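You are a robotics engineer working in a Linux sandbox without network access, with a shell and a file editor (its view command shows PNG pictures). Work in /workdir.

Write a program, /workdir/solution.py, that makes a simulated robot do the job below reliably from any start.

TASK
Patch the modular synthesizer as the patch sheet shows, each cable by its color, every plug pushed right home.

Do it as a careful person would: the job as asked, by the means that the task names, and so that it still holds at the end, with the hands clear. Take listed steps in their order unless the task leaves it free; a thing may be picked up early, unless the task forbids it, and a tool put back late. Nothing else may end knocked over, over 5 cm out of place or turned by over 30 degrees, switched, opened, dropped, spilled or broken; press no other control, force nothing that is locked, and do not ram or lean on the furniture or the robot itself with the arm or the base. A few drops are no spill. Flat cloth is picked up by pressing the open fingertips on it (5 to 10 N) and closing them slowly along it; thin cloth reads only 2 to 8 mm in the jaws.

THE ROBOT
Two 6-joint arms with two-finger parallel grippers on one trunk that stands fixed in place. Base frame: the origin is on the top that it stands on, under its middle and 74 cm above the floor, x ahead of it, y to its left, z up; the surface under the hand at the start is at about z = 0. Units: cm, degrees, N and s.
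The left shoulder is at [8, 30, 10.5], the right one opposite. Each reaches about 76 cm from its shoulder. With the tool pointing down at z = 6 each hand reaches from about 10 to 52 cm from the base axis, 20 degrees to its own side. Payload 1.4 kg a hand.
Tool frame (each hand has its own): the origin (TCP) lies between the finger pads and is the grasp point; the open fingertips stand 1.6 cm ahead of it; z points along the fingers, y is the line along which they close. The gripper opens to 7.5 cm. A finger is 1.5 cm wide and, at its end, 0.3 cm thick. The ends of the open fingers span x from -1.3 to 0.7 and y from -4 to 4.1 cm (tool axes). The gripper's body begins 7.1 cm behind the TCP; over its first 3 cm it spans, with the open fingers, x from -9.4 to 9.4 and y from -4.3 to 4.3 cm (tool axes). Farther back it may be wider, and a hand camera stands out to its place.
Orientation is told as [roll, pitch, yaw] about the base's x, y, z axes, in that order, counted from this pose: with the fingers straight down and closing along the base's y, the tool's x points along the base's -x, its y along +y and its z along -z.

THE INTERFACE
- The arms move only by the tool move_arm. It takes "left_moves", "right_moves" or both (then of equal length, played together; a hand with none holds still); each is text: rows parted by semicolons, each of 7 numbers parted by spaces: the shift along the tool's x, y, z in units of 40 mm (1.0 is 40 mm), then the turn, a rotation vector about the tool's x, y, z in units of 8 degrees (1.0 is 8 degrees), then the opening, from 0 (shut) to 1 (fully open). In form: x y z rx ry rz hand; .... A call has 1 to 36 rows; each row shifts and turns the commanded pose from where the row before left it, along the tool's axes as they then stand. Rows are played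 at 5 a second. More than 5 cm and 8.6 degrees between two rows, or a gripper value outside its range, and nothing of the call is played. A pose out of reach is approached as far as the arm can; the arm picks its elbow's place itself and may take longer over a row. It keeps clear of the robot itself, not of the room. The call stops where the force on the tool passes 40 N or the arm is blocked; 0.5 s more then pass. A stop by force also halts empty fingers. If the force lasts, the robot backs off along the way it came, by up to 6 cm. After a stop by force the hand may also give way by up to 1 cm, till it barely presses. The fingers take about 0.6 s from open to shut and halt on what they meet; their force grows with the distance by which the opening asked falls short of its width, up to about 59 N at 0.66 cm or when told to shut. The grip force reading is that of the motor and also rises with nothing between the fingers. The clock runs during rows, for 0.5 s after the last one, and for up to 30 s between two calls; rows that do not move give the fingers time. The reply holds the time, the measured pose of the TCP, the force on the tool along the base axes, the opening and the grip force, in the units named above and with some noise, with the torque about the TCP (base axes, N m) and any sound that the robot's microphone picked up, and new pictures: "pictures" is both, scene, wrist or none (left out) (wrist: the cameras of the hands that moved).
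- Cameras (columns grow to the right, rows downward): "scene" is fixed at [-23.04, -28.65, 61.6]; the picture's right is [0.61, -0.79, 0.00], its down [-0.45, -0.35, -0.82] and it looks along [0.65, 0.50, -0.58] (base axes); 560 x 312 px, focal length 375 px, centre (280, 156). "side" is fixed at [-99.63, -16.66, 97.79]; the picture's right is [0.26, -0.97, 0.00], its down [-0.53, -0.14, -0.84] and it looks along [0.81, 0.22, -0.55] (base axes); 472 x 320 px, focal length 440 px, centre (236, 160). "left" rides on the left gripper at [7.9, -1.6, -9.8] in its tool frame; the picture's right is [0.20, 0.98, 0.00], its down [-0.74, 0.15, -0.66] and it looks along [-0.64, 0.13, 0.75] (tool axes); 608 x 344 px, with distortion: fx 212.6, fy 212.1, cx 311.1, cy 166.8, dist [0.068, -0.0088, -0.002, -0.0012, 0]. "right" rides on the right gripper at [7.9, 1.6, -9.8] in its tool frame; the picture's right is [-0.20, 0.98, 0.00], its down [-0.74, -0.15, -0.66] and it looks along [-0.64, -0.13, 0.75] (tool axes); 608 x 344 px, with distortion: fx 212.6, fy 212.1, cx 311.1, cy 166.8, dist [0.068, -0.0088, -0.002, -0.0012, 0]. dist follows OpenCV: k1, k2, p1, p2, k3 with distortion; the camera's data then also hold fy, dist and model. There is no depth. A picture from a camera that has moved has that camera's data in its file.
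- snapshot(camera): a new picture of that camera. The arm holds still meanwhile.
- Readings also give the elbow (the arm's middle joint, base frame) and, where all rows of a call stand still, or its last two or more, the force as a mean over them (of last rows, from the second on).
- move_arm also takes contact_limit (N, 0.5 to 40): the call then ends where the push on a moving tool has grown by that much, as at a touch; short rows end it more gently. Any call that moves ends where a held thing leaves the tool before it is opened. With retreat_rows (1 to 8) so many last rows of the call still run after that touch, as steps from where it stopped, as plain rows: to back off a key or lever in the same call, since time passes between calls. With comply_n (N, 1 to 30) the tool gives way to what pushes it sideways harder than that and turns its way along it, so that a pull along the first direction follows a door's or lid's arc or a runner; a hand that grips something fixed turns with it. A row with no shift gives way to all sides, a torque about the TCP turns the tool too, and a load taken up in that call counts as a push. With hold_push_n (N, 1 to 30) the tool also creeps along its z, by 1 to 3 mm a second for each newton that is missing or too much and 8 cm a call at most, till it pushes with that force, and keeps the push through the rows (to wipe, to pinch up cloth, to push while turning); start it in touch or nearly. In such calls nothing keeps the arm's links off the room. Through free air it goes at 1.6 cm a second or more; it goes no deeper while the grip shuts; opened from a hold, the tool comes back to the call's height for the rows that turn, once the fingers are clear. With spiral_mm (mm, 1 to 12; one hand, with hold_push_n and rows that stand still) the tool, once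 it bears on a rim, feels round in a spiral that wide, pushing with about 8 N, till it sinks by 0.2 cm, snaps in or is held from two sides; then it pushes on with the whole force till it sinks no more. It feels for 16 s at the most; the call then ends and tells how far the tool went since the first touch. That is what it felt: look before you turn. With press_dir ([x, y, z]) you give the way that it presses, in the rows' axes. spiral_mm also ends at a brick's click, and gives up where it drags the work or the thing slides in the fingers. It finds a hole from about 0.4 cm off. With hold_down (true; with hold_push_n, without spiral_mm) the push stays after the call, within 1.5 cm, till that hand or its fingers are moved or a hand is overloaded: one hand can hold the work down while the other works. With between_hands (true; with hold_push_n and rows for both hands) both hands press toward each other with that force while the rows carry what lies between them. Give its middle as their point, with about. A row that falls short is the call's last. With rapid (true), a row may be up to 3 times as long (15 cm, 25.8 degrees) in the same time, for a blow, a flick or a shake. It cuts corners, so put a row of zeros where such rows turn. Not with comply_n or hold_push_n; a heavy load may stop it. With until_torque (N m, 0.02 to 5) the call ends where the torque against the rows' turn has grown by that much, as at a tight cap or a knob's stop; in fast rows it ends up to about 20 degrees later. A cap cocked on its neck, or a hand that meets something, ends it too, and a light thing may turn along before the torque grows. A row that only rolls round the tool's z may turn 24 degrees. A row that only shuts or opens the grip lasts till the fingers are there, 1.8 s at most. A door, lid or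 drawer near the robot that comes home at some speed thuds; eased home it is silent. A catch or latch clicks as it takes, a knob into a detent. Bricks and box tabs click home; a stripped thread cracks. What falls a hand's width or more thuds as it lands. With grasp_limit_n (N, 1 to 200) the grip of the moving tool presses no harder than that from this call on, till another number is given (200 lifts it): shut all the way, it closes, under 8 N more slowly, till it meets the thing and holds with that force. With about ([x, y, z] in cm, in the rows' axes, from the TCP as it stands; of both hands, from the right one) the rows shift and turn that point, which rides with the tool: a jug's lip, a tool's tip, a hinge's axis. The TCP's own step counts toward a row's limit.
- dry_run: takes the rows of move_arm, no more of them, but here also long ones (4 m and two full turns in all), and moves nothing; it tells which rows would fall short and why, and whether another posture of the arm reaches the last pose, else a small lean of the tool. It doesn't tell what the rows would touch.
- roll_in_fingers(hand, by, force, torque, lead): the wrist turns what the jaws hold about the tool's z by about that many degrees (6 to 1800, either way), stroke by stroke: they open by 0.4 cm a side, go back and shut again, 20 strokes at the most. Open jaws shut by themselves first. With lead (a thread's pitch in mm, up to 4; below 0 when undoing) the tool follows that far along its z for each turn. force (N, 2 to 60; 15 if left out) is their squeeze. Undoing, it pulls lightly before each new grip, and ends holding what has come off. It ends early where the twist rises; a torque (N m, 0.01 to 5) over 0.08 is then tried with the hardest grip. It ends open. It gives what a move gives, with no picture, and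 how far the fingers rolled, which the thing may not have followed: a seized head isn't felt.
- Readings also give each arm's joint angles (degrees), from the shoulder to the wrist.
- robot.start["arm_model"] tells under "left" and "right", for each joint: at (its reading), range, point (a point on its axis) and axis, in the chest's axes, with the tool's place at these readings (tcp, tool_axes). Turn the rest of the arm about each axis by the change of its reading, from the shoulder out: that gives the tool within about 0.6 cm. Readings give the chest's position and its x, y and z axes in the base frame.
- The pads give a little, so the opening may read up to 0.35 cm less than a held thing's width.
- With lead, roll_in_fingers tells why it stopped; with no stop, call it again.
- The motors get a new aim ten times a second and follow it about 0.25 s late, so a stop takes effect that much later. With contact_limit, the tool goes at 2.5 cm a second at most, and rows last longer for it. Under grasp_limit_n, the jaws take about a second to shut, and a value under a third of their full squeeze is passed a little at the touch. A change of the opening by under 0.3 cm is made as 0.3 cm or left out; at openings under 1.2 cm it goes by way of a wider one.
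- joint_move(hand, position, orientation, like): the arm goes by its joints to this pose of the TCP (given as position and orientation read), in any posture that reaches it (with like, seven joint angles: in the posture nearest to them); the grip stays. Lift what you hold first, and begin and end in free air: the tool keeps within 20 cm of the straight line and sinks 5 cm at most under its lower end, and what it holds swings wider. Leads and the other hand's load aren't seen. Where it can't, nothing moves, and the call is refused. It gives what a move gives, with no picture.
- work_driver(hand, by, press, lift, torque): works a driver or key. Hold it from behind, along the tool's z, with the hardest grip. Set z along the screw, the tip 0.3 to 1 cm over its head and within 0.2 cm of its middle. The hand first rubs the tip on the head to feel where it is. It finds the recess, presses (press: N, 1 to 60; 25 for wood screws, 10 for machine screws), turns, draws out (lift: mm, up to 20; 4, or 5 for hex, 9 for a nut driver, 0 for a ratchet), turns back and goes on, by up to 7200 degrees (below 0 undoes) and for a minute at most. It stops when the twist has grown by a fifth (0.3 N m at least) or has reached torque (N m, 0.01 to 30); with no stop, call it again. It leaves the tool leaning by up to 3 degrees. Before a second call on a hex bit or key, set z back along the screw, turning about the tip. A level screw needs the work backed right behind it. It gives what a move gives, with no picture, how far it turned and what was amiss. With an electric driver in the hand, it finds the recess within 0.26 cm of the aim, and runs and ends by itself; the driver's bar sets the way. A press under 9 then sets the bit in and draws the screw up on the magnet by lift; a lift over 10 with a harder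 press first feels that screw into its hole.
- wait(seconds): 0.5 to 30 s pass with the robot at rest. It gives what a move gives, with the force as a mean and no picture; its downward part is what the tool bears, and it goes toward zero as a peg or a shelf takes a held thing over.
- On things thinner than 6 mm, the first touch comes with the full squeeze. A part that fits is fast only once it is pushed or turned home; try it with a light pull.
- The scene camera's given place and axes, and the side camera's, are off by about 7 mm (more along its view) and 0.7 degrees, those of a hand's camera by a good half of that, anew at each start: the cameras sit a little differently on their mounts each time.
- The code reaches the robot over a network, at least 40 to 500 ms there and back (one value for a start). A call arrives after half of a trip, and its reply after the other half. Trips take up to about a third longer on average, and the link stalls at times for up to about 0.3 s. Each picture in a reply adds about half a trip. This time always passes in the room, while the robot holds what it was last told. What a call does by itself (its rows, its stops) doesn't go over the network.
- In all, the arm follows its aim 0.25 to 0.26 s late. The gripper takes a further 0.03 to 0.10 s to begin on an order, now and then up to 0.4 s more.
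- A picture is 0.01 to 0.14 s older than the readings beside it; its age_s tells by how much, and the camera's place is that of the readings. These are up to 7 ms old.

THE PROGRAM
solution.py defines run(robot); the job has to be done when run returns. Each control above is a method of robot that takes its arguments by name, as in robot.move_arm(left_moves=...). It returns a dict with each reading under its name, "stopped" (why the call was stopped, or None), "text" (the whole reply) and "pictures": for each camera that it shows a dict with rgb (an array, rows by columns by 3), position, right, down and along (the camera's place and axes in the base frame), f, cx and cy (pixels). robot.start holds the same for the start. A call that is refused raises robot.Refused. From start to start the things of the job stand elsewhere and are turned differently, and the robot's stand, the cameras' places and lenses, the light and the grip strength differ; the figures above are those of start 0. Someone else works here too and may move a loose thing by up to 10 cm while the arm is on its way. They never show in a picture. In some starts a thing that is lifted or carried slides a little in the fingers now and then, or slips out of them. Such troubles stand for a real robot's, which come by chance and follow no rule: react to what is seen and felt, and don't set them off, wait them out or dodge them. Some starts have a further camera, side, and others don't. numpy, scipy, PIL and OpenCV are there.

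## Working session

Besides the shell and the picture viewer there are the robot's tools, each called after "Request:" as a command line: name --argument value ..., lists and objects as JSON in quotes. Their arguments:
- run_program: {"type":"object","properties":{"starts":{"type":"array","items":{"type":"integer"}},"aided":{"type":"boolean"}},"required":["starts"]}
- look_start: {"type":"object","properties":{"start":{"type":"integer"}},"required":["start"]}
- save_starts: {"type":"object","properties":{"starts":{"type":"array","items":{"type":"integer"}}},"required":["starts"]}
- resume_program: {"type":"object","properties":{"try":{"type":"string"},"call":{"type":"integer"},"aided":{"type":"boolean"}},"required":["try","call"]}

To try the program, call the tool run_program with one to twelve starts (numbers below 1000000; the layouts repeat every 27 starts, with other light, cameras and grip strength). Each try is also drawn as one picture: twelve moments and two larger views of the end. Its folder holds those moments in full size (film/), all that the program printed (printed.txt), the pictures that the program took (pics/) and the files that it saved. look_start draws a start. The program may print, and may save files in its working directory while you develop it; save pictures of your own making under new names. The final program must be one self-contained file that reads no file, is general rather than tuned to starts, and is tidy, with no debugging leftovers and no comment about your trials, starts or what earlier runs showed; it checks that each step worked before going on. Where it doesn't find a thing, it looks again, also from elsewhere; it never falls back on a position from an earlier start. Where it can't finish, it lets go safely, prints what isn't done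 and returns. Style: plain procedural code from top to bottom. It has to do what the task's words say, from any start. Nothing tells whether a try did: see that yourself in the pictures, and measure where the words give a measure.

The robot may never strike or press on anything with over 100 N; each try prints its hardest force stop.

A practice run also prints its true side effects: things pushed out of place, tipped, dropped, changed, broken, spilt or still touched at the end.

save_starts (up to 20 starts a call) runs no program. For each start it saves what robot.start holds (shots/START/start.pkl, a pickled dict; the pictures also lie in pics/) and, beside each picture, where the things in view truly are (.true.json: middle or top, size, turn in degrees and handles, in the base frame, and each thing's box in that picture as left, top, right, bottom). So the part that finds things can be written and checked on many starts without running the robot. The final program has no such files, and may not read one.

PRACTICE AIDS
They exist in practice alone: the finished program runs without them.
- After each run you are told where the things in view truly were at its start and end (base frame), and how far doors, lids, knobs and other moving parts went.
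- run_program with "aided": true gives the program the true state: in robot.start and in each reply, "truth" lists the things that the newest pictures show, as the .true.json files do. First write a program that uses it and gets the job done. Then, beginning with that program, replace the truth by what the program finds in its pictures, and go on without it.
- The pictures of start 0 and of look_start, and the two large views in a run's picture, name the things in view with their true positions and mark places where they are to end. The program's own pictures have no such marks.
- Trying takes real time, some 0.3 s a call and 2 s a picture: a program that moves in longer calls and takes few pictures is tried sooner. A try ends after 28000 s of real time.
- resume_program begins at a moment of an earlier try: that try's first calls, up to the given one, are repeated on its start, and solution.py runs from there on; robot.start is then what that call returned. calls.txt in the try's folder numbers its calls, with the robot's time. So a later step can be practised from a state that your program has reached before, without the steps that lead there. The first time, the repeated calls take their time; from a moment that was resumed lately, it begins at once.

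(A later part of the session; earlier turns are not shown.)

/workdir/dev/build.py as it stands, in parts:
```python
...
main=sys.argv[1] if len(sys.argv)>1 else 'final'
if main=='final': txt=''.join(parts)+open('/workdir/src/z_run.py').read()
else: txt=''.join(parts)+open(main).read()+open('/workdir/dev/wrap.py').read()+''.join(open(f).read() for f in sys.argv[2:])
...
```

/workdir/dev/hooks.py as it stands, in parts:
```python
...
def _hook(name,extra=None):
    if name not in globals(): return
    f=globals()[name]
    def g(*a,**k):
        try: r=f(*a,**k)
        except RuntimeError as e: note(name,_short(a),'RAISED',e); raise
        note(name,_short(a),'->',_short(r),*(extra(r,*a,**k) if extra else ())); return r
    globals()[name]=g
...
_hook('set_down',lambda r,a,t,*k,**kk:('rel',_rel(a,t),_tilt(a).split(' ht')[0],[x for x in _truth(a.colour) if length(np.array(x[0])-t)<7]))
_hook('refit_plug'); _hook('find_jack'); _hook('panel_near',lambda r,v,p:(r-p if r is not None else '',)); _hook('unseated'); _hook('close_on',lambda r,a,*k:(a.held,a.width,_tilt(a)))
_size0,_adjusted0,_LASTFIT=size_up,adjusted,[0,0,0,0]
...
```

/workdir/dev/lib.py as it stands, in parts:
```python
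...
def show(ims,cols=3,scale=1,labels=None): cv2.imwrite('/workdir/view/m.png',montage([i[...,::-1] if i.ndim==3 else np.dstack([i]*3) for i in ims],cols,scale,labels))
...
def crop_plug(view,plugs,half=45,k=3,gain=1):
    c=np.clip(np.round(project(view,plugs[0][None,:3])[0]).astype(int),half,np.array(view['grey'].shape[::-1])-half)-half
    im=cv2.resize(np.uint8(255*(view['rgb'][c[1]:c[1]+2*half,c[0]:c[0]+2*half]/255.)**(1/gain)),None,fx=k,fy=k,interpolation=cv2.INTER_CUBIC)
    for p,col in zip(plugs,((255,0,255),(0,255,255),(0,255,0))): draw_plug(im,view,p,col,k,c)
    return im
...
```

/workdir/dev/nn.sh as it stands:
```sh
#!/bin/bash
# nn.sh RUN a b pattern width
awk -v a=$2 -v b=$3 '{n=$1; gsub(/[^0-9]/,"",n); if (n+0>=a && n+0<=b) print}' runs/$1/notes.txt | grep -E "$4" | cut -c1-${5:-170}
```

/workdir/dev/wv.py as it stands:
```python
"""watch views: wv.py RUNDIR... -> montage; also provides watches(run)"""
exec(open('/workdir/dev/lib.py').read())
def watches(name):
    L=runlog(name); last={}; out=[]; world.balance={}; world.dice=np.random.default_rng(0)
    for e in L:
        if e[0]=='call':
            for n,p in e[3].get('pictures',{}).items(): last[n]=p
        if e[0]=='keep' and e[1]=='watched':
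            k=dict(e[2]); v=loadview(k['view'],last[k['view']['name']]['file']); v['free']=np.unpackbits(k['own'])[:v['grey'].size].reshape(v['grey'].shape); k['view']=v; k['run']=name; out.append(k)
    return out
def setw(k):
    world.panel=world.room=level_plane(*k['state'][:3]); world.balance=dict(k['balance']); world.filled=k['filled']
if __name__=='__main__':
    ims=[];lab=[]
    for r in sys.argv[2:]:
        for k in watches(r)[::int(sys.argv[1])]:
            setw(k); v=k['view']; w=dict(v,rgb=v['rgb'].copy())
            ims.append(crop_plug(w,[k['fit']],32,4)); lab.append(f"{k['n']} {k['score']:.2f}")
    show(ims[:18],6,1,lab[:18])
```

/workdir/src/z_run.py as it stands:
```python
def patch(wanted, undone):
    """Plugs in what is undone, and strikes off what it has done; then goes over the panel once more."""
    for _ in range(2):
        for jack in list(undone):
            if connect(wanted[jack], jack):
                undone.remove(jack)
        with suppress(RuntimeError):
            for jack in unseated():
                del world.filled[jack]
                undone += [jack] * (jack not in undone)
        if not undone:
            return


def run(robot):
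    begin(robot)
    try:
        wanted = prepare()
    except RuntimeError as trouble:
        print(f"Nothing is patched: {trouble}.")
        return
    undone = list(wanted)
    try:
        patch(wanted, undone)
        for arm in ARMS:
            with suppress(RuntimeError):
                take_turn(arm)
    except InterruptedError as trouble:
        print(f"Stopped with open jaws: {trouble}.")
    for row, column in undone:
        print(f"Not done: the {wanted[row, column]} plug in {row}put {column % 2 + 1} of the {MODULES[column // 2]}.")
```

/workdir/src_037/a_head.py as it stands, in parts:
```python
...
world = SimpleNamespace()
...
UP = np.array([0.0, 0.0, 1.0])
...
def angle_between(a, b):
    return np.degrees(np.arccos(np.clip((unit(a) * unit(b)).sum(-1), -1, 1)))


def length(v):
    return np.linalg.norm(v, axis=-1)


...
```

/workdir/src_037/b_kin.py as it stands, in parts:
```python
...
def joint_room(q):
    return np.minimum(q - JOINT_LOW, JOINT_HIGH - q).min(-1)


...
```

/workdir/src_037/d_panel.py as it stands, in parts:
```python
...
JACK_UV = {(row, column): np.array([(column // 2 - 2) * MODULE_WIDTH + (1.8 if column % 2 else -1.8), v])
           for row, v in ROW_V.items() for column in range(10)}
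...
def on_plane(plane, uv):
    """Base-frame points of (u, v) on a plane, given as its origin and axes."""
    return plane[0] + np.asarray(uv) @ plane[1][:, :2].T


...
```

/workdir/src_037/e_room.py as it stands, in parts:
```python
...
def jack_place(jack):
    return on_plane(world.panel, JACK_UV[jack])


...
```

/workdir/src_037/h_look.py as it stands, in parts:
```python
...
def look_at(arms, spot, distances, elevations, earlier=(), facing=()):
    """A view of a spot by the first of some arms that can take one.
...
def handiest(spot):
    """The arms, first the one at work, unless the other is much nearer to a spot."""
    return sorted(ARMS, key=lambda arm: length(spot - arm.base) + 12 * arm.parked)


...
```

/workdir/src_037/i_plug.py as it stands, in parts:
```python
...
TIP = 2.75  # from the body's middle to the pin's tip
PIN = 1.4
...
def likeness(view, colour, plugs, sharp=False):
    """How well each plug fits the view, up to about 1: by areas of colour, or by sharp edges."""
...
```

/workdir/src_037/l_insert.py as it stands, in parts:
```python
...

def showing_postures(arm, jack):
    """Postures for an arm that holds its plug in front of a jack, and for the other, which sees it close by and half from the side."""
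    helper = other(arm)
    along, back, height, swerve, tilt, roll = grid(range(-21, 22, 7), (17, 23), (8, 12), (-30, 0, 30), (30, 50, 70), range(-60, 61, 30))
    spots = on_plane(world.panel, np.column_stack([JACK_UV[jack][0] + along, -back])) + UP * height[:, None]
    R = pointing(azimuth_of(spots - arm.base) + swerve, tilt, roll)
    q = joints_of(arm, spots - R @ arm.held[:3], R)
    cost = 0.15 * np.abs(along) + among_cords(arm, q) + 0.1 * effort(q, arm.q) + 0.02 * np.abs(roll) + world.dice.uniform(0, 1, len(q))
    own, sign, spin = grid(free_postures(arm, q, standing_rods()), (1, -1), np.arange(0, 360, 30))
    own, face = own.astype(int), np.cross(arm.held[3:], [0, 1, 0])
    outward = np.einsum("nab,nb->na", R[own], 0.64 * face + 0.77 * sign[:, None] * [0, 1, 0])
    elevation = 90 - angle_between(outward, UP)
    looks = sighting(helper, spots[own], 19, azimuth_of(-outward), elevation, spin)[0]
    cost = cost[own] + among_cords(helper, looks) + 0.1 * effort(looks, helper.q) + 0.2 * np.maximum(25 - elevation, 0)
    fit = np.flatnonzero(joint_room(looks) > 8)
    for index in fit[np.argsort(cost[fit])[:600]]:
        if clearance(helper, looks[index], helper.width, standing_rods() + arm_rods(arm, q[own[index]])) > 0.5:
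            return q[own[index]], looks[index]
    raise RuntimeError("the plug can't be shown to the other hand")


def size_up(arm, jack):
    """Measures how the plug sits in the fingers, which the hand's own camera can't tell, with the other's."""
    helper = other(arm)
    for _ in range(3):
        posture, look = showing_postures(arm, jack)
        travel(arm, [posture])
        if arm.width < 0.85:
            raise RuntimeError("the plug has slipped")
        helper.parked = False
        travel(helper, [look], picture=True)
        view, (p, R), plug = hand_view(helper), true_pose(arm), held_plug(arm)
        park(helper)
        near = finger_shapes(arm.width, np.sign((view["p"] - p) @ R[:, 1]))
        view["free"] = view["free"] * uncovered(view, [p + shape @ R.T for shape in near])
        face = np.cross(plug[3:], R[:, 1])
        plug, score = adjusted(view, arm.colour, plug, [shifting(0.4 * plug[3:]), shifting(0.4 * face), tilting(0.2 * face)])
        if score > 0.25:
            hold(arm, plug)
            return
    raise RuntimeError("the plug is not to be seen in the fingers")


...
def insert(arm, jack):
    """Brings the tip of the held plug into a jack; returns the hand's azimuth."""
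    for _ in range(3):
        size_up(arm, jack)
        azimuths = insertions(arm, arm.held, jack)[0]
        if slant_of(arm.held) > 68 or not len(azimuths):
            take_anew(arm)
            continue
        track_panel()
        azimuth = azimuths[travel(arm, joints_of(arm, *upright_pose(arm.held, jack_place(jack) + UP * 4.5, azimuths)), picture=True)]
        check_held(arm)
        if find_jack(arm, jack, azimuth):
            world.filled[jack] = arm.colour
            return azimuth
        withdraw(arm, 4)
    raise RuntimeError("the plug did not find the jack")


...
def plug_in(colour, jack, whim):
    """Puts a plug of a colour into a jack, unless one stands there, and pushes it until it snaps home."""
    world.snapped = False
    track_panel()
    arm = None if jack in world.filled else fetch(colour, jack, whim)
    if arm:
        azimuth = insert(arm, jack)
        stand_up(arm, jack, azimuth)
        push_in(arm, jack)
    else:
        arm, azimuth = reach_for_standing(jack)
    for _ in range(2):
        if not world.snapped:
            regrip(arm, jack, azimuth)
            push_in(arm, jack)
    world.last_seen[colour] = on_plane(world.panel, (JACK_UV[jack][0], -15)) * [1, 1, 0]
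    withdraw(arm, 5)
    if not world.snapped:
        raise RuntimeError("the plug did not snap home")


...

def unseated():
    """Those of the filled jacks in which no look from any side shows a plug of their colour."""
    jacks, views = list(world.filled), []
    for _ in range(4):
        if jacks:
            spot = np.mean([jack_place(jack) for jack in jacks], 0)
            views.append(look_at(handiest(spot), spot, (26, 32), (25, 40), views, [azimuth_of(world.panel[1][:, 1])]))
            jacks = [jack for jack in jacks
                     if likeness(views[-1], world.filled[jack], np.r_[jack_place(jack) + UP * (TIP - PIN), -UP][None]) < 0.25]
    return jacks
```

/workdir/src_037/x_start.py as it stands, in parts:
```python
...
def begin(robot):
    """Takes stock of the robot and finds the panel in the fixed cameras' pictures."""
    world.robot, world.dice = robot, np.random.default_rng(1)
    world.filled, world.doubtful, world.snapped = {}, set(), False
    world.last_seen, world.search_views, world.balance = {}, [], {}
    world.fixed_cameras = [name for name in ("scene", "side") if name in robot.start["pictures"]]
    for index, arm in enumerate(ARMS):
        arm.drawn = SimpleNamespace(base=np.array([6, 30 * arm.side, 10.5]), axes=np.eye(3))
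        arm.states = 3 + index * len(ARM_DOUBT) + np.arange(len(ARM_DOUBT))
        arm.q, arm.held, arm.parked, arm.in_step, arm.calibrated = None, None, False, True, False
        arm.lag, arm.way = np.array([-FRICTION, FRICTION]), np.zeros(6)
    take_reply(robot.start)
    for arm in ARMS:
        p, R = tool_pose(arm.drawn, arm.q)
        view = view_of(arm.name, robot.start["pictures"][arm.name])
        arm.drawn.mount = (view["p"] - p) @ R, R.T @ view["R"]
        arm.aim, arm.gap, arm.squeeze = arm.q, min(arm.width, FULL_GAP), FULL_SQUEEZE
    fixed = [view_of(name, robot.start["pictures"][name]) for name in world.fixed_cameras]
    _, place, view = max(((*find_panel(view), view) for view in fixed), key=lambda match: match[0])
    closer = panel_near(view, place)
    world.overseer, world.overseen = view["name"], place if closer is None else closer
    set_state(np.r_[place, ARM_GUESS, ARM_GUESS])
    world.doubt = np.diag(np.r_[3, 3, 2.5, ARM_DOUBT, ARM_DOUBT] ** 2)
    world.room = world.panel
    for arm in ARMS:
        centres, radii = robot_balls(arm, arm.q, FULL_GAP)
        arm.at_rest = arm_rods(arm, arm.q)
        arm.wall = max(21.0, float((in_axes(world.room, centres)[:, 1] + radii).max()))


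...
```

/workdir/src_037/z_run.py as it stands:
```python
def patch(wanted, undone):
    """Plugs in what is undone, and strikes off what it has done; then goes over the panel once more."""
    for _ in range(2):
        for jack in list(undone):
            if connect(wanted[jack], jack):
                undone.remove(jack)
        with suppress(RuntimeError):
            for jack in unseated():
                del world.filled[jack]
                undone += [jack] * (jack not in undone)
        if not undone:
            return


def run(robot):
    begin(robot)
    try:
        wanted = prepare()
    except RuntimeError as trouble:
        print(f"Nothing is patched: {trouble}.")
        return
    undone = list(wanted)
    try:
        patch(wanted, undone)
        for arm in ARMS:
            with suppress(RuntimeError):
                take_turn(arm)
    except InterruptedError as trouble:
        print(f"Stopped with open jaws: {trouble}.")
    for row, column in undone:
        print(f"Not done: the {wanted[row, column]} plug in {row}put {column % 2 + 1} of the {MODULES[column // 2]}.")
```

```bash
cd /workdir && for r in 037_start8 037_start6; do grep panel_near runs/$r/notes.txt | sed 's/.*-> //' | awk '{print}' | sed 's/.*\] \[//' | head -40 | tr '\n' ';' | cut -c1-900; echo; grep watched runs/$r/notes.txt | cut -c1-110; done; dev/nn.sh 037_start6 79 173 'set_down|watched|##|close_on|take |find_jack|choose' 200
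```

```text
 0.04 -0.03  0.08];-0.   -0.01  0.  ]; 0.   -0.01 -0.04];-0.    0.01  0.  ];-0.02 -0.01 -0.09];-0.01  0.01  0.04];-0.   -0.01  0.02]; 0.01 -0.01  0.02];-0.01 -0.02 -0.01];-0.   -0.01  0.02];-0.   -0.01  0.01];-0.01  0.01  0.  ];-0.01 -0.   -0.02];-0.    0.01  0.03];-0.01  0.01  0.03];0.   0.02 0.04];0.   0.02 0.04];0.02 0.02 0.11];0.01 0.   0.06]; 0.   -0.01  0.02];0.01 0.03 0.06];-0.01  0.   -0.01];-0.01 -0.01  0.  ];-0.02 -0.01 -0.02];-0.02  0.01 -0.05];-0.01 -0.    0.01];-0.01  0.01 -0.06];-0.02  0.02 -0.01];-0.    0.01 -0.03];-0.02 -0.01 -0.09];-0.02 -0.02 -0.13];-0.02 -0.01 -0.09];-0.02 -0.01 -0.08];-0.02 -0.01 -0.08];-0.02 -0.02 -0.11];-0.02 -0.02 -0.1 ];-0.02 -0.01 -0.08];-0.02 -0.02 -0.11];-0.02 -0.02 -0.08];-0.02 -0.02 -0.1 ];

[40 t134]    watched 0.88 slant 57->58.4 along 0.02 face 0.27 tilt 29/29
[80 t248]    watched 0.79 slant 57->65.0 along 0.18 face -0.08 tilt 28/28
[128 t377]    watched 0.68 slant 57->60.0 along -0.17 face -0.13 tilt 29/29
[170 t497]    watched 0.60 slant 57->77.3 along 0.14 face -0.78 tilt 30/30
[180 t533]    watched 0.61 slant 57->70.4 along 0.37 face -0.55 tilt 28/28
[190 t569]    watched 0.65 slant 56->67.5 along 0.19 face -0.36 tilt 28/28
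[223 t667]    watched 0.60 slant 60->60.9 along -0.12 face 0.12 tilt 29/29
[270 t798]    watched 0.60 slant 56->56.0 along 0.23 face -0.07 tilt 30/29
[305 t888]    watched 0.66 slant 54->55.9 along 0.24 face -0.13 tilt 30/30
[344 t1005]    watched 0.56 slant 44->40.9 along 0.16 face 0.22 tilt 37/36
[385 t1108]    watched 0.88 slant 57->59.4 along 0.04 face 0.26 tilt 29/29
[429 t1222]    watched 0.57 slant 56->68.6 along -0.02 face -0.07 tilt 55/55
[439 t1257]    watched 0.44 slant 56->67.8 along 0.10 face -0.02 tilt 28/28
 0.01 -0.21  0.93]; 0.    0.   -0.02]; 0.01  0.01 -0.04];-0.01 -0.01  0.01];0.02 0.03 0.21]; 0.01  0.   -0.  ]; 0.01  0.   -0.03];0.03 0.02 0.12]; 0.01  0.01 -0.03]; 0.    0.01 -0.04];-0.   -0.   -0.06]; 0.01  0.01 -0.01]; 0.03  0.   -0.01];-0.03  0.01  0.01]; 0.02 -0.   -0.04];-0.01  0.   -0.02]; 0.01  0.01 -0.04];-0.01  0.01  0.01];-0.   -0.01  0.04];-0.   -0.01  0.01];0.01 0.01 0.08]; 0.01 -0.    0.06];-0.01  0.02  0.12]; 0.01 -0.01  0.07]; 0.02 -0.03 -0.04];-0.   -0.    0.16];-0.01 -0.    0.05];-0.    0.02  0.04]; 0.01  0.01 -0.05]; 0.02 -0.01 -0.07];-0.02 -0.01 -0.19]; 0.01 -0.    0.02];-0.02 -0.01 -0.09]; 0.    0.02 -0.  ];0.   0.01 0.04];0.   0.02 0.08];0.01 0.02 0.09];0.   0.02 0.04];0.   0.02 0.06];0.   0.01 0.06];

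[39 t133]    watched 0.65 slant 54->54.8 along -0.18 face 0.16 tilt 46/45
[98 t279]    watched 0.61 slant 57->82.1 along -0.11 face -0.29 tilt 61/57
[108 t310]    watched 0.62 slant 57->64.9 along -0.04 face 0.02 tilt 52/56
[145 t409]    watched 0.61 slant 65->66.1 along 0.01 face 0.04 tilt 51/56
[200 t576]    watched 0.69 slant 57->66.0 along -0.04 face -0.07 tilt 52/52
[234 t668]    watched 0.61 slant 54->55.3 along -0.07 face 0.15 tilt 46/46
[285 t826]    watched 0.44 slant 57->55.6 along -1.71 face 0.09 tilt 46/47
[306 t884]    watched 0.47 slant 55->55.0 along -0.23 face 0.07 tilt 23/23
[348 t994]    watched 0.72 slant 57->56.5 along -0.19 face 0.49 tilt 14/12
[402 t1142]    watched 0.45 slant 58->68.5 along 0.05 face 0.22 tilt 2/1
[412 t1174]    watched 0.51 slant 57->67.1 along 0.00 face -0.27 tilt 53/54
[466 t1304]    watched 0.78 slant 57->57.7 along -0.15 face 0.24 tilt 13/13
[505 t1407]    watched 0.47 slant 61->62.1 along -0.05 face -0.02 tilt 49/49
[546 t1516]    watched 0.37 slant 57->66.2 along -0.10 face -0.11 tilt 51/52
[589 t1632]    watched 0.47 slant 56->65.5 along -0.15 face -0.06 tilt 29/29
[82 t234] choose_grasp [[[14.7  -8.79  0.6  -1.   -0.08  0.  ]] yellow dict 0.60] -> <right s80 t10 c1.9 [14.7  -8.79  0.6  -1.   -0.08  0.  ]>
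[88 t248] close_on [right [14.81 -8.96  0.6  -1.   -0.09  0.  ] True] -> None [ 0.04  0.1   1.08  0.98 -0.    0.19] 1.09 z4.3 al-91 sd-2 ht11 slant80/79 w1.09 F-1 g52
[88 t248] take [<right s80 t10 c1.9 [14.7  -8.79  0.6  -1.   -0.08  0.  ]> yellow] -> None [ 0.04  0.1   1.08  0.98 -0.    0.19] 1.09
[92 t260] ## bear z0.6 al-90 sd-2 ht11 slant79/79 w1.12 F-0 g12 => z1.0 al-103 sd-26 ht34 slant73/79 w1.13 F6 g12
[95 t265] close_on [right [ 13.72 -19.47   0.6   -1.     0.     0.  ] True] -> None [ 0.1   0.03  1.27  0.84 -0.    0.55] 1.09 z4.9 al-108 sd-15 ht33 slant76/57 w1.09 F-0 g52
[95 t265] ## take_anew z4.3 al-91 sd-2 ht11 slant80/79 w1.09 F-1 g52 => z4.9 al-108 sd-15 ht33 slant76/57 w1.09 F-0 g52
[98 t279]    watched 0.61 slant 57->82.1 along -0.11 face -0.29 tilt 61/57
[102 t291] ## bear z1.0 al-83 sd3 ht7 slant76/82 w1.12 F-0 g12 => z1.1 al-107 sd-16 ht33 slant75/82 w1.12 F6 g12
[105 t296] close_on [right [ 26.36 -29.52   0.6   -1.     0.     0.  ] True] -> None [-0.01  0.04  1.19  0.84  0.    0.54] 1.09 z4.4 al-107 sd1 ht34 slant73/57 w1.09 F-1 g52
[105 t296] ## take_anew z17.2 al-55 sd15 ht50 slant87/82 w1.09 F0 g52 => z4.4 al-107 sd1 ht34 slant73/57 w1.09 F-1 g52
[108 t310]    watched 0.62 slant 57->64.9 along -0.04 face 0.02 tilt 52/56
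[113 t320] set_down [right [ 39.33 -11.22   5.  ] 45.20] -> [ 39.4  -11.24   5.04] rel [0.04 0.94 0.04] z7.5 al-11 sd-1 [([39.0, -11.2, 7.5], -39.0, 11)]
[117 t333] set_down [right [ 39.97 -12.     5.04] 45.20] -> [ 40.01 -11.26   5.06] rel [0.47 0.47 0.06] z7.5 al-9 sd-1 [([39.5, -11.3, 7.5], -38.0, 9)]
[123 t348] set_down [right [ 40.11 -11.85   5.05] 45.20] -> [ 40.25 -11.47   5.08] rel [0.48 0.17 0.08] z7.5 al-9 sd-1 [([39.7, -11.5, 7.5], -38.0, 9)]
[129 t363] set_down [right [ 39.83 -12.14   5.06] 45.20] -> [ 39.6  -11.71   5.06] rel [-0.14  0.47  0.06] z7.5 al-10 sd-1 [([39.1, -11.7, 7.5], -37.0, 10)]
[135 t379] set_down [right [ 40.25 -11.71   5.06] 45.20] -> [ 39.94 -11.34   5.06] rel [0.35 0.47 0.06] z7.5 al-10 sd-1 [([39.6, -11.3, 7.5], -38.0, 10)]
[141 t394] set_down [right [ 39.69 -12.28   5.06] 45.20] -> [ 39.57 -11.72   5.08] rel [-0.17  0.48  0.08] z7.5 al-10 sd-1 [([39.2, -11.7, 7.5], -37.0, 10)]
[141 t394] find_jack [right [in 2] 45.20] -> False
[145 t409]    watched 0.61 slant 65->66.1 along 0.01 face 0.04 tilt 51/56
[150 t419] set_down [right [ 39.33 -11.22   5.  ] 45.20] -> [ 39.27 -11.41   5.  ] rel [-0.16  0.91 -0.  ] z7.5 al-10 sd-1 [([39.0, -11.4, 7.5], -38.0, 10)]
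[156 t435] set_down [right [ 39.97 -12.     5.  ] 45.20] -> [ 39.66 -11.29   5.04] rel [0.21 0.71 0.04] z7.5 al-9 sd-1 [([39.3, -11.2, 7.5], -37.0, 9)]
[160 t447] set_down [right [ 40.11 -11.85   5.02] 45.20] -> [ 40.3  -11.23   5.03] rel [0.69 0.28 0.03] z7.5 al-9 sd-1 [([39.6, -11.1, 7.5], -36.0, 9)]
[164 t460] set_down [right [ 39.83 -12.14   5.03] 45.20] -> [ 39.78 -11.3    4.99] rel [ 0.27  0.62 -0.01] z7.5 al-9 sd-1 [([39.2, -11.2, 7.5], -37.0, 9)]
[168 t472] set_down [right [ 40.25 -11.71   5.01] 45.20] -> [ 39.8  -10.73   4.97] rel [ 0.71  1.   -0.03] z7.5 al-10 sd-1 [([39.3, -10.7, 7.5], -36.0, 10)]
[172 t484] set_down [right [ 39.69 -12.28   5.  ] 45.20] -> [ 39.6  -11.5    4.97] rel [-0.    0.61 -0.03] z7.5 al-10 sd-1 [([39.1, -11.6, 7.5], -36.0, 10)]
[172 t484] find_jack [right [in 2] 45.20] -> False
```

```bash
cd /workdir/dev && cat wv2.py | head -30
```

```text
"""wv2.py RUN n1,n2.. RUN n.. -> raw crops of helper views"""
import sys; A=sys.argv[1:]; __name__='x'
exec(open('/workdir/dev/wv.py').read())
ims=[];lab=[]
for r,ns in zip(A[::2],A[1::2]):
    ns=list(map(int,ns.split(',')))
    for k in watches(r):
        if k['n'] in ns:
            setw(k); v=k['view']; c=np.clip(np.round(project(v,k['fit'][None,:3])[0]).astype(int),40,np.array(v['grey'].shape[::-1])-40)-40
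            im=cv2.resize(v['rgb'][c[1]:c[1]+80,c[0]:c[0]+80],None,fx=4,fy=4,interpolation=cv2.INTER_CUBIC)
            ims.append(im); lab.append(f"{k['n']} {k['score']:.2f} d{length(v['p']-k['fit'][:3]):.0f}")
show(ims,4,1,lab)
```

```bash
cd /workdir/dev && cat wv.py | head -30; cat > t51.py <<'E'
import sys; A=sys.argv[1:]; __name__='x'
exec(open('/workdir/dev/wv.py').read())
ims=[];lab=[]
for r,ns in zip(A[::2],A[1::2]):
    ns=list(map(int,ns.split(',')))
    for k in watches(r):
        if k['n'] in ns:
            setw(k); v=k['view']; ims.append(crop_plug(v,[k['fit']],40,4)); lab.append(f"{k['n']} {k['score']:.2f} d{length(v['p']-k['fit'][:3]):.0f} {angle_between(k['fit'][3:],-UP):.0f}/{k['truth'][2]}")
show(ims,4,1,lab)
E
python3 t51.py 037_start6 98,108,145,200,285,546 037_start8 429,439
```

```text
"""watch views: wv.py RUNDIR... -> montage; also provides watches(run)"""
exec(open('/workdir/dev/lib.py').read())
def watches(name):
    L=runlog(name); last={}; out=[]; world.balance={}; world.dice=np.random.default_rng(0)
    for e in L:
        if e[0]=='call':
            for n,p in e[3].get('pictures',{}).items(): last[n]=p
        if e[0]=='keep' and e[1]=='watched':
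            k=dict(e[2]); v=loadview(k['view'],last[k['view']['name']]['file']); v['free']=np.unpackbits(k['own'])[:v['grey'].size].reshape(v['grey'].shape); k['view']=v; k['run']=name; out.append(k)
    return out
def setw(k):
    world.panel=world.room=level_plane(*k['state'][:3]); world.balance=dict(k['balance']); world.filled=k['filled']
if __name__=='__main__':
    ims=[];lab=[]
    for r in sys.argv[2:]:
        for k in watches(r)[::int(sys.argv[1])]:
            setw(k); v=k['view']; w=dict(v,rgb=v['rgb'].copy())
            ims.append(crop_plug(w,[k['fit']],32,4)); lab.append(f"{k['n']} {k['score']:.2f}")
    show(ims[:18],6,1,lab[:18])
```

View /workdir/view/m.png

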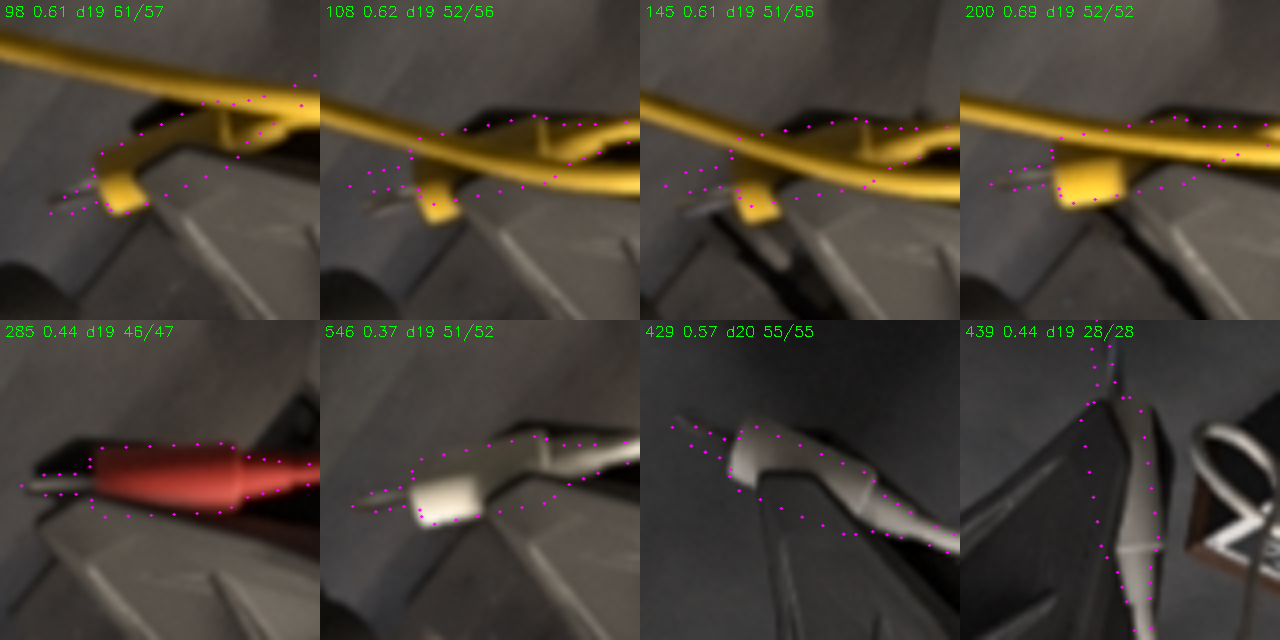

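```bash
cd /workdir && cat dev/ed.py && python3 - <<'E'
import re
p='/workdir/src/l_insert.py'; s=open(p).read()
def sub(a,b):
    global s
    assert s.count(a)==1,(a,s.count(a)); s=s.replace(a,b)
i=s.index('def unseated():')
s=s[:i]+'''def emptied():
    """Those of the filled jacks that two looks from above show empty, while none shows a plug of their colour there."""
    middle, views, jacks = on_plane(world.panel, (0, -2)), [], []
    for _ in range(3):
        views.append(look_at(handiest(middle), middle, (32, 38), (50, 65), views))
    for jack, colour in world.filled.items():
        plug = np.r_[jack_place(jack) + UP * (TIP - PIN), -UP]
        open_in = [view for view in views if "marks" in view and length(view["marks"][0] - JACK_UV[jack]).min() < 0.1]
        if len(open_in) > 1 and max(likeness(view, colour, plug[None]) for view in views) < 0.25:
            jacks.append(jack)
    return jacks


'''
sub('''def showing_postures(arm, jack):''','''def showing_postures(arm, jack, whim):''')
sub('''+ 0.02 * np.abs(roll) + world.dice.uniform(0, 1, len(q))''','''+ 0.02 * np.abs(roll) + world.dice.uniform(0, 1, len(q))''')
sub('''    fit = np.flatnonzero(joint_room(looks) > 8)
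    for index''','''    cost += world.dice.uniform(0, whim, len(cost))
    fit = np.flatnonzero(joint_room(looks) > 8)
    for index''')
sub('''def size_up(arm, jack):''','''def size_up(arm, jack, whim):''')
sub('''    for _ in range(3):
        posture, look = showing_postures(arm, jack)''','''    for attempt in range(3):
        posture, look = showing_postures(arm, jack, whim + 10 * attempt)''')
sub('''    for _ in range(3):
        size_up(arm, jack)
''','''    for attempt in range(3):
        size_up(arm, jack, whim=10 * attempt)
''')
sub('''            world.filled[jack] = arm.colour
            return azimuth''','''            world.filled[jack] = arm.colour
            world.home.discard(jack)
            return azimuth''')
sub('''    if not world.snapped:
        raise RuntimeError("the plug did not snap home")
''','''    if not (world.snapped or jack in world.home):
        raise RuntimeError("the plug did not snap home")
''')
open(p,'w').write(s)
p='/workdir/src/z_run.py'; s=open(p).read()
sub('''                undone.remove(jack)
''','''                undone.remove(jack)
                world.home.add(jack)
''')
sub('unseated()','emptied()')
open(p,'w').write(s)
p='/workdir/src/x_start.py'; s=open(p).read()
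sub('world.filled, world.doubtful, world.snapped = {}, set(), False','world.filled, world.doubtful, world.home, world.snapped = {}, set(), set(), False')
open(p,'w').write(s)
p='/workdir/dev/hooks.py'; s=open(p).read()
sub("_hook('unseated')","_hook('emptied')")
open(p,'w').write(s)
E
python3 dev/build.py src/z_run.py dev/hooks.py && timeout 550 python3 dev/dry2.py 9 600
```

```text
def sub(p,a,b):
    p='/workdir/src/'+p; s=open(p).read(); assert s.count(a)==1,(p,a,s.count(a)); open(p,'w').write(s.replace(a,b))
def cut(p,a,b,new):
    p='/workdir/src/'+p; s=open(p).read(); i=s.index(a); j=s.index(b,i) if b else len(s); open(p,'w').write(s[:i]+new+s[j:])
1997 lines
CRASH  1971, in g
  File "<string>", line 1925, in g
  File "<string>", line 1592, in insert
TypeError: size_up() got an unexpected keyword argument 'whim'

cpu 2 calls 16
e_anew  => 
[16 t37] >> insert [right [out 0]]
[16 t37] Traceback (most recent call last):
  File "<string>", line 1903, in run
  File "<string>", line 1865, in run
  File "<string>", line 1845, in patch
  File "<string>", line 1971, in g
  File "<string>", line 1925, in g
  File "<string>", line 1727, in connect
  File "<string>", line 1971, in g
  File "<string>", line 1925, in g
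  File "<string>", line 1690, in plug_in
  File "<string>", line 1971, in g
  File "<string>", line 1925, in g
  File "<string>", line 1592, in insert
TypeError: size_up() got an unexpected keyword argument 'whim'
```

```bash
cd /workdir && sed -i 's/size_up(arm, jack, whim=10 \* attempt)/size_up(arm, jack, 10 * attempt)/' src/l_insert.py && python3 dev/build.py src/z_run.py dev/hooks.py && timeout 550 python3 dev/dry2.py 9 500; cat dev/dry2.py | head -40
```

```text
1997 lines
cpu 14 calls 321
57.97 -25.81   1.98] rel [-1.03  1.57 -3.02]  []
[307 t620] find_jack [right [in 9] 29.00] -> False
[307 t620] insert [right [in 9]] -> 29.00
[309 t621] heard snap
[309 t626] ## bear  => 
[310 t626] heard snap
[311 t630] ## bear  => 
[315 t633] push_in [right [in 9]] -> None
[315 t633] ## push_in  => 
[316 t635] plug_in [white [in 9]] -> None
[316 t635] connect [white [in 9]] -> True
[319 t644] heard snap
[319 t648] emptied [] -> []
[320 t654] park [right] -> None
[321 t655] park [left] -> None

"""crash check of the handling code with a blind kinematic robot: dry2.py START NCHARS"""
import sys,pickle,os,json,glob
os.makedirs('/tmp/dry',exist_ok=True); os.chdir('/tmp/dry')
exec(open('/workdir/solution.py').read()); exec(open('/workdir/dev/fake.py').read())
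st=pickle.load(open(f'/workdir/shots/{sys.argv[1]}/start.pkl','rb'))
T=[t for f in glob.glob(f'/workdir/shots/{sys.argv[1]}/pics/*true.json') for t in json.load(open(f))['things']]
def calibrate(arm): take_turn(arm)
def read_sheet(): return [('yellow',[('out',0),('in',2)]),('red',[('out',2),('in',4)]),('green',[('out',1),('in',6)]),('blue',[('out',4),('in',8)]),('white',[('out',6),('in',9)])]
def locate(c):
    P={tuple(t['centre']):np.r_[t['centre'],heading(t['yaw']-90)] for t in T if t['name']==c+' plug'}
    return list(P.values()) or [np.r_[25,0,.6,-1,0,0.]]
def refit_plug(v,c,p,n): return p,1
def adjusted(v,c,p,ch): return p,1
def see(arm): return hand_view(arm)
_fj=find_jack
def find_jack(*a): _fj(*a); return world.dice.random()<.8
_rep=Fake.rep
def rep(s):
    r=_rep(s); r['heard']='snap' if world.dice.random()<.1 else None; return r
Fake.rep=rep
run(Fake(st)); print(open('notes.txt').read()[-int(sys.argv[2]):])
```

Request:
run_program --starts '[9,10,11,12,14,15,16,17]' --aided true

```text
start 9: the program ran to its end; ended at 1614 s after 522 calls; force stops 0; side effects: none; picture: runs/038_start9/film.png
truly, at the start (base frame, cm): yellow patch cable middle [30.8, -1.1, 0.3]; yellow plug middle [22.5, -5.6, 0.6], turned -82.0 degrees; yellow plug middle [23.1, -9.4, 0.6], turned -82.0 degrees; red patch cable middle [15.7, -3.4, 0.3]; red plug middle [7.0, -9.2, 0.6], turned -63.0 degrees; red plug middle [8.7, -12.6, 0.6], turned -63.0 degrees; green patch cable middle [21.6, -3.3, 0.3]; green plug middle [14.6, -13.4, 0.6], turned -36.0 degrees; green plug middle [17.7, -15.6, 0.6], turned -36.0 degrees; blue patch cable middle [51.7, -44.0, 0.3]; blue plug middle [46.7, -54.2, 0.6], turned -16.0 degrees; blue plug middle [50.3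, -55.3, 0.6], turned -16.0 degrees; white patch cable middle [52.1, -35.7, 0.4]; white plug middle [41.5, -38.4, 0.6], turned -35.0 degrees; white plug middle [44.6, -40.5, 0.6], turned -34.0 degrees; modular synthesizer middle [48.1, -14.5, 3.2], turned -45.0 degrees
truly, at the end (base frame, cm): yellow patch cable middle [39.7, -1.9, 8.1]; yellow plug middle [41.1, -8.2, 6.2], turned -54.0 degrees; yellow plug middle [33.0, -5.6, 6.2], turned -61.0 degrees; red patch cable middle [39.9, -12.7, 6.6]; red plug middle [38.4, -10.9, 6.2], turned -59.0 degrees; red plug middle [46.5, -13.5, 6.2], turned -22.0 degrees; green patch cable middle [41.2, -11.3, 7.8]; green plug middle [35.5, -8.1, 6.2], turned -47.0 degrees; green plug middle [51.9, -18.9, 6.2], turned 81.0 degrees; blue patch cable middle [48.1, -19.5, 8.0]; blue plug middle [57.4, -24.2, 6.2], turned -68.0 degrees; blue plug middle [43.8, -16.3, 6.2], turned -60.0 degrees; white patch cable middle [60.0, -22.5, 8.7]; white plug middle [49.2, -21.6, 6.2], turned -67.0 degrees; white plug middle [60.0, -26.7, 6.2], turned -52.0 degrees
cpu 62 calls 522

start 10: the program ran to its end; ended at 2011 s after 762 calls; force stops 2, the hardest at 42 N; side effects: none; picture: runs/038_start10/film.png
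truly, at the start (base frame, cm): yellow patch cable middle [32.4, -13.0, 0.4]; yellow plug middle [22.1, -16.4, 0.6], turned -65.0 degrees; yellow plug middle [23.7, -19.9, 0.6], turned -65.0 degrees; red patch cable middle [34.7, 15.8, 0.3]; red plug middle [23.8, 12.8, 0.6], turned -65.0 degrees; red plug middle [25.4, 9.4, 0.6], turned -65.0 degrees; green patch cable middle [40.1, -4.8, 0.3]; green plug middle [27.9, -8.5, 0.6], turned -65.0 degrees; green plug middle [29.5, -11.9, 0.6], turned -65.0 degrees; blue patch cable middle [35.3, -57.0, 0.6]; blue plug middle [24.0, -59.1, 0.6], turned -63.0 degrees; blue plug middle [25.7, -62.5, 0.6], turned -63.0 degrees; white patch cable middle [43.0, -57.1, 0.3]; white plug middle [33.8, -50.5, 0.6], turned -117.0 degrees; white plug middle [32.1, -53.9, 0.6], turned -117.0 degrees; modular synthesizer middle [45.4, -29.0, 3.2], turned -91.0 degrees
truly, at the end (base frame, cm): yellow patch cable middle [48.4, -13.9, 8.4]; yellow plug middle [45.3, -19.7, 6.2], turned -129.0 degrees; yellow plug middle [41.5, -12.0, 6.2], turned -72.0 degrees; red patch cable middle [48.6, -22.2, 7.5]; red plug middle [45.1, -27.3, 6.2], turned -94.0 degrees; red plug middle [41.3, -19.6, 6.2], turned -94.0 degrees; green patch cable middle [38.2, -25.3, 5.2]; green plug middle [41.4, -15.6, 6.2], turned 175.0 degrees; green plug middle [45.0, -34.9, 6.2], turned -95.0 degrees; blue patch cable middle [44.3, -34.5, 8.8]; blue plug middle [41.2, -27.2, 6.2], turned -91.0 degrees; blue plug middle [44.8, -42.5, 6.3], turned -47.0 degrees; white patch cable middle [39.5, -37.2, 8.6]; white plug middle [44.8, -46.1, 6.2], turned -65.0 degrees; white plug middle [41.1, -34.8, 6.2], turned -73.0 degrees
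cpu 90 calls 762

start 11: the program ran to its end; ended at 1242 s after 449 calls; force stops 0; side effects: none; picture: runs/038_start11/film.png
truly, at the start (base frame, cm): yellow patch cable middle [40.7, 33.3, 0.3]; yellow plug middle [31.6, 40.1, 0.6], turned -117.0 degrees; yellow plug middle [29.9, 36.7, 0.6], turned -117.0 degrees; red patch cable middle [54.3, 44.2, 0.3]; red plug middle [50.4, 54.8, 0.6], turned -150.0 degrees; red plug middle [47.1, 52.9, 0.6], turned -150.0 degrees; green patch cable middle [52.2, 30.2, 0.3]; green plug middle [48.1, 42.0, 0.6], turned -158.0 degrees; green plug middle [44.6, 40.6, 0.6], turned -158.0 degrees; blue patch cable middle [18.8, -21.9, 0.3]; blue plug middle [15.1, -11.2, 0.6], turned -151.0 degrees; blue plug middle [11.8, -13.0, 0.6], turned -151.0 degrees; white patch cable middle [24.6, -10.0, 0.3]; white plug middle [17.0, -1.7, 0.6], turned -128.0 degrees; white plug middle [14.7, -4.6, 0.6], turned -128.0 degrees; modular synthesizer middle [38.5, 9.6, 3.2], turned -136.0 degrees
truly, at the end (base frame, cm): yellow patch cable middle [52.4, 18.5, 10.8]; yellow plug middle [44.9, 16.5, 6.2], turned -156.0 degrees; yellow plug middle [47.6, 24.6, 6.2], turned -115.0 degrees; red patch cable middle [46.9, 13.6, 11.8]; red plug middle [39.5, 11.2, 6.2], turned -162.0 degrees; red plug middle [42.2, 19.3, 6.2], turned -122.0 degrees; green patch cable middle [42.2, 15.6, 8.7]; green plug middle [45.1, 22.1, 6.2], turned -103.0 degrees; green plug middle [34.1, 5.9, 6.2], turned 56.0 degrees; blue patch cable middle [32.6, 9.7, 7.1]; blue plug middle [36.8, 14.0, 6.2], turned -134.0 degrees; blue plug middle [28.7, 0.5, 6.2], turned -7.0 degrees; white patch cable middle [34.3, 0.8, 12.3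]; white plug middle [26.1, -2.0, 6.2], turned 79.0 degrees; white plug middle [31.4, 8.6, 6.3], turned -154.0 degrees
cpu 55 calls 449

start 12: the program ran to its end; ended at 1561 s after 590 calls; force stops 0; side effects: none; picture: runs/038_start12/film.png
truly, at the start (base frame, cm): yellow patch cable middle [24.6, -4.6, 0.3]; yellow plug middle [18.0, -10.3, 0.6], turned -76.0 degrees; yellow plug middle [18.9, -13.9, 0.6], turned -76.0 degrees; red patch cable middle [10.8, 4.8, 0.5]; red plug middle [7.5, -5.8, 0.6], turned -11.0 degrees; red plug middle [11.3, -6.5, 0.6], turned -11.0 degrees; green patch cable middle [23.3, 18.5, 0.3]; green plug middle [15.3, 8.5, 0.6], turned -30.0 degrees; green plug middle [18.6, 6.6, 0.6], turned -30.0 degrees; blue patch cable middle [54.3, -38.8, 0.3]; blue plug middle [44.8, -45.3, 0.6], turned -22.0 degrees; blue plug middle [48.3, -46.7, 0.6], turned -22.0 degrees; white patch cable middle [50.2, -32.6, 0.3]; white plug middle [40.7, -35.4, 0.6], turned -18.0 degrees; white plug middle [44.3, -36.6, 0.6], turned -18.0 degrees; modular synthesizer middle [45.9, -11.8, 3.2], turned -48.0 degrees
truly, at the end (base frame, cm): yellow patch cable middle [39.0, 0.9, 7.6]; yellow plug middle [39.3, -5.1, 6.2], turned -49.0 degrees; yellow plug middle [31.3, -2.1, 6.2], turned -73.0 degrees; red patch cable middle [37.2, -5.9, 8.4]; red plug middle [44.4, -10.8, 6.2], turned -62.0 degrees; red plug middle [36.4, -7.7, 6.2], turned -35.0 degrees; green patch cable middle [45.0, -6.3, 9.9]; green plug middle [49.5, -16.4, 6.2], turned -91.0 degrees; green plug middle [33.7, -4.8, 6.2], turned -48.0 degrees; blue patch cable middle [53.0, -13.9, 9.9]; blue plug middle [41.5, -13.4, 6.2], turned -59.0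 degrees; blue plug middle [54.6, -22.0, 6.2], turned -57.0 degrees; white patch cable middle [55.4, -21.2, 11.0]; white plug middle [57.0, -24.7, 6.2], turned -74.0 degrees; white plug middle [46.6, -19.0, 6.2], turned -56.0 degrees
cpu 68 calls 590

start 14: the program ran to its end; ended at 1552 s after 596 calls; force stops 0; side effects: none; picture: runs/038_start14/film.png
truly, at the start (base frame, cm): yellow patch cable middle [31.5, 11.0, 0.3]; yellow plug middle [25.7, 1.3, 0.6], turned -21.0 degrees; yellow plug middle [29.2, -0.1, 0.6], turned -21.0 degrees; red patch cable middle [9.7, 2.7, 0.3]; red plug middle [4.9, -7.5, 0.6], turned -16.0 degrees; green patch cable middle [24.3, -14.8, 0.3]; green plug middle [11.5, -14.2, 0.6], turned -84.0 degrees; green plug middle [11.9, -18.0, 0.6], turned -84.0 degrees; blue patch cable middle [73.5, -37.4, 0.3]; blue plug middle [69.7, -48.1, 0.6], turned -9.0 degrees; blue plug middle [73.5, -48.7, 0.6], turned -9.0 degrees; white patch cable middle [57.6, -37.7, 0.3]; white plug middle [46.2, -36.6, 0.6], turned -83.0 degrees; white plug middle [46.7, -40.4, 0.6], turned -83.0 degrees; modular synthesizer middle [48.9, -16.7, 3.2], turned -43.0 degrees; patch sheet middle [61.7, -4.5, 13.3], turned -47.0 degrees
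truly, at the end (base frame, cm): yellow patch cable middle [42.3, -10.7, 7.8]; yellow plug middle [41.8, -10.5, 6.2], turned 150.0 degrees; yellow plug middle [33.6, -8.1, 6.2], turned -68.0 degrees; red patch cable middle [46.9, -9.4, 11.2]; red plug middle [47.3, -15.8, 6.2], turned 164.0 degrees; red plug middle [39.1, -13.4, 6.2], turned -61.0 degrees; green patch cable middle [49.1, -10.8, 11.4]; green plug middle [52.9, -21.0, 6.2], turned 170.0 degrees; green plug middle [36.2, -10.6, 6.2], turned -52.0 degrees; blue patch cable middle [73.5, -37.4, 0.3]; blue plug middle [69.7, -48.1, 0.6], turned -9.0 degrees; blue plug middle [73.5, -48.7, 0.6], turned -9.0 degrees; white patch cable middle [59.2, -22.5, 8.7]; white plug middle [61.0, -28.7, 6.2], turned 158.0 degrees; white plug middle [50.2, -23.8, 6.2], turned -72.0 degrees
Not done: the blue plug in output 1 of the FILTER.
Not done: the blue plug in input 1 of the AMPLIFIER.
cpu 92 calls 596

start 15: the program ran to its end; ended at 1635 s after 586 calls; force stops 0; side effects: none; picture: runs/038_start15/film.png
truly, at the start (base frame, cm): yellow patch cable middle [24.0, -15.4, 0.3]; yellow plug middle [14.0, -20.7, 0.6], turned -52.0 degrees; yellow plug middle [16.4, -23.7, 0.6], turned -52.0 degrees; red patch cable middle [16.7, -4.1, 0.3]; red plug middle [5.9, -7.5, 0.6], turned -63.0 degrees; red plug middle [7.7, -10.9, 0.6], turned -63.0 degrees; green patch cable middle [27.1, 17.0, 0.3]; green plug middle [16.9, 9.2, 0.6], turned -44.0 degrees; green plug middle [19.6, 6.6, 0.6], turned -44.0 degrees; blue patch cable middle [73.1, -46.4, 0.3]; blue plug middle [61.8, -46.2, 0.6], turned -81.0 degrees; blue plug middle [62.3, -49.9, 0.6], turned -81.0 degrees; white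 patch cable middle [57.7, -35.7, 0.3]; white plug middle [48.2, -42.1, 0.6], turned -42.0 degrees; white plug middle [51.0, -44.7, 0.6], turned -42.0 degrees; modular synthesizer middle [47.1, -14.6, 3.2], turned -48.0 degrees
truly, at the end (base frame, cm): yellow patch cable middle [40.9, -5.9, 9.5]; yellow plug middle [32.5, -4.8, 6.2], turned -59.0 degrees; red patch cable middle [40.8, -15.6, 4.5]; red plug middle [31.7, -8.7, 0.6], turned 49.0 degrees; red plug middle [37.6, -10.5, 6.2], turned -69.0 degrees; green patch cable middle [45.1, -10.6, 8.5]; green plug middle [35.0, -7.5, 6.2], turned -26.0 degrees; green plug middle [50.7, -19.2, 6.2], turned 120.0 degrees; blue patch cable middle [52.1, -16.3, 9.2]; blue plug middle [55.8, -24.8, 6.2], turned -119.0 degrees; blue plug middle [42.7, -16.1, 6.2], turned -73.0 degrees; white patch cable middle [57.5, -20.0, 9.3]; white plug middle [47.8, -21.8, 6.2], turned -73.0 degrees; white plug middle [58.2, -27.5, 6.2], turned -34.0 degrees
Not done: the red plug in input 1 of the FILTER.
cpu 86 calls 586

start 16: the program ran to its end; ended at 1499 s after 571 calls; force stops 0; side effects: none; picture: runs/038_start16/film.png
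truly, at the start (base frame, cm): yellow patch cable middle [27.0, -17.3, 0.3]; yellow plug middle [17.9, -24.0, 0.6], turned -44.0 degrees; yellow plug middle [20.5, -26.5, 0.6], turned -45.0 degrees; red patch cable middle [10.6, -2.9, 0.3]; red plug middle [2.5, -10.8, 0.6], turned -37.0 degrees; red plug middle [5.5, -13.0, 0.6], turned -37.0 degrees; green patch cable middle [23.3, 16.1, 0.3]; green plug middle [19.0, 4.1, 0.6], turned -11.0 degrees; green plug middle [22.7, 3.3, 0.6], turned -11.0 degrees; blue patch cable middle [69.6, -41.6, 0.3]; blue plug middle [63.2, -51.0, 0.6], turned -24.0 degrees; blue plug middle [66.7, -52.6, 0.6], turned -24.0 degrees; white patch cable middle [55.4, -42.3, 0.3]; white plug middle [44.8, -46.3, 0.6], turned -60.0 degrees; white plug middle [46.8, -49.6, 0.6], turned -60.0 degrees; patch sheet middle [53.6, 1.4, 13.3], turned -46.0 degrees
truly, at the end (base frame, cm): yellow patch cable middle [34.7, -10.0, 6.7]; yellow plug middle [41.6, -10.8, 6.2], turned -42.0 degrees; yellow plug middle [33.6, -8.1, 6.2], turned -31.0 degrees; red patch cable middle [46.2, -10.2, 8.7]; red plug middle [46.9, -16.3, 6.2], turned -160.0 degrees; red plug middle [38.8, -13.5, 6.2], turned -55.0 degrees; green patch cable middle [49.3, -10.9, 9.2]; green plug middle [36.1, -10.6, 6.2], turned -39.0 degrees; green plug middle [52.2, -21.7, 6.2], turned -66.0 degrees; blue patch cable middle [55.3, -18.7, 10.3]; blue plug middle [44.1, -19.0, 6.2], turned -73.0 degrees; blue plug middle [57.5, -27.2, 6.2], turned -61.0 degrees; white patch cable middle [51.6, -26.5, 7.2]; white plug middle [60.0, -29.7, 6.2], turned -92.0 degrees; white plug middle [49.4, -24.4, 6.2], turned -84.0 degrees
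solution.py:1767: RuntimeWarning: divide by zero encountered in divide
  inks = colours(spots[:, None] + 0.2 * heading(np.arange(0, 360, 60))[:, :2]).mean(1) / paper
solution.py:1767: RuntimeWarning: invalid value encountered in divide
  inks = colours(spots[:, None] + 0.2 * heading(np.arange(0, 360, 60))[:, :2]).mean(1) / paper
cpu 66 calls 571

start 17: the program ran to its end; ended at 1795 s after 594 calls; force stops 1, the hardest at 40 N; side effects: none; picture: runs/038_start17/film.png
truly, at the start (base frame, cm): yellow patch cable middle [26.5, -7.6, 0.3]; yellow plug middle [15.2, -7.8, 0.6], turned -79.0 degrees; yellow plug middle [16.0, -11.6, 0.6], turned -79.0 degrees; red patch cable middle [22.4, 19.2, 0.3]; red plug middle [12.0, 14.8, 0.6], turned -58.0 degrees; red plug middle [14.0, 11.6, 0.6], turned -58.0 degrees; green patch cable middle [22.9, 5.8, 0.3]; green plug middle [10.4, 2.9, 0.6], turned -68.0 degrees; green plug middle [11.8, -0.6, 0.6], turned -68.0 degrees; blue patch cable middle [64.9, -38.7, 0.3]; blue plug middle [56.0, -45.7, 0.6], turned -42.0 degrees; blue plug middle [58.8, -48.3, 0.6], turned -42.0 degrees; white patch cable middle [58.5, -29.2, 0.3]; white plug middle [47.5, -31.3, 0.6], turned -47.0 degrees; white plug middle [50.0, -34.1, 0.6], turned -47.0 degrees; modular synthesizer middle [46.2, -9.7, 3.2], turned -52.0 degrees
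truly, at the end (base frame, cm): yellow patch cable middle [41.3, 3.7, 9.3]; yellow plug middle [32.2, 1.0, 6.2], turned -22.0 degrees; yellow plug middle [40.0, -2.5, 6.2], turned -29.0 degrees; red patch cable middle [38.9, -7.9, 7.1]; red plug middle [36.9, -5.0, 6.2], turned -74.0 degrees; red plug middle [44.7, -8.5, 6.2], turned 55.0 degrees; green patch cable middle [40.3, -9.1, 6.7]; green plug middle [49.4, -14.4, 6.2], turned -156.0 degrees; green plug middle [34.5, -1.8, 6.3], turned -38.0 degrees; blue patch cable middle [52.1, -11.0, 10.3]; blue plug middle [41.7, -10.9, 6.2], turned -48.0 degrees; blue plug middle [54.2, -20.4, 6.2], turned 10.0 degrees; white patch cable middle [56.0, -22.0, 7.8]; white plug middle [46.4, -16.9, 6.2], turned -78.0 degrees; white plug middle [56.4, -23.2, 6.2], turned -45.0 degrees
cpu 74 calls 594
```

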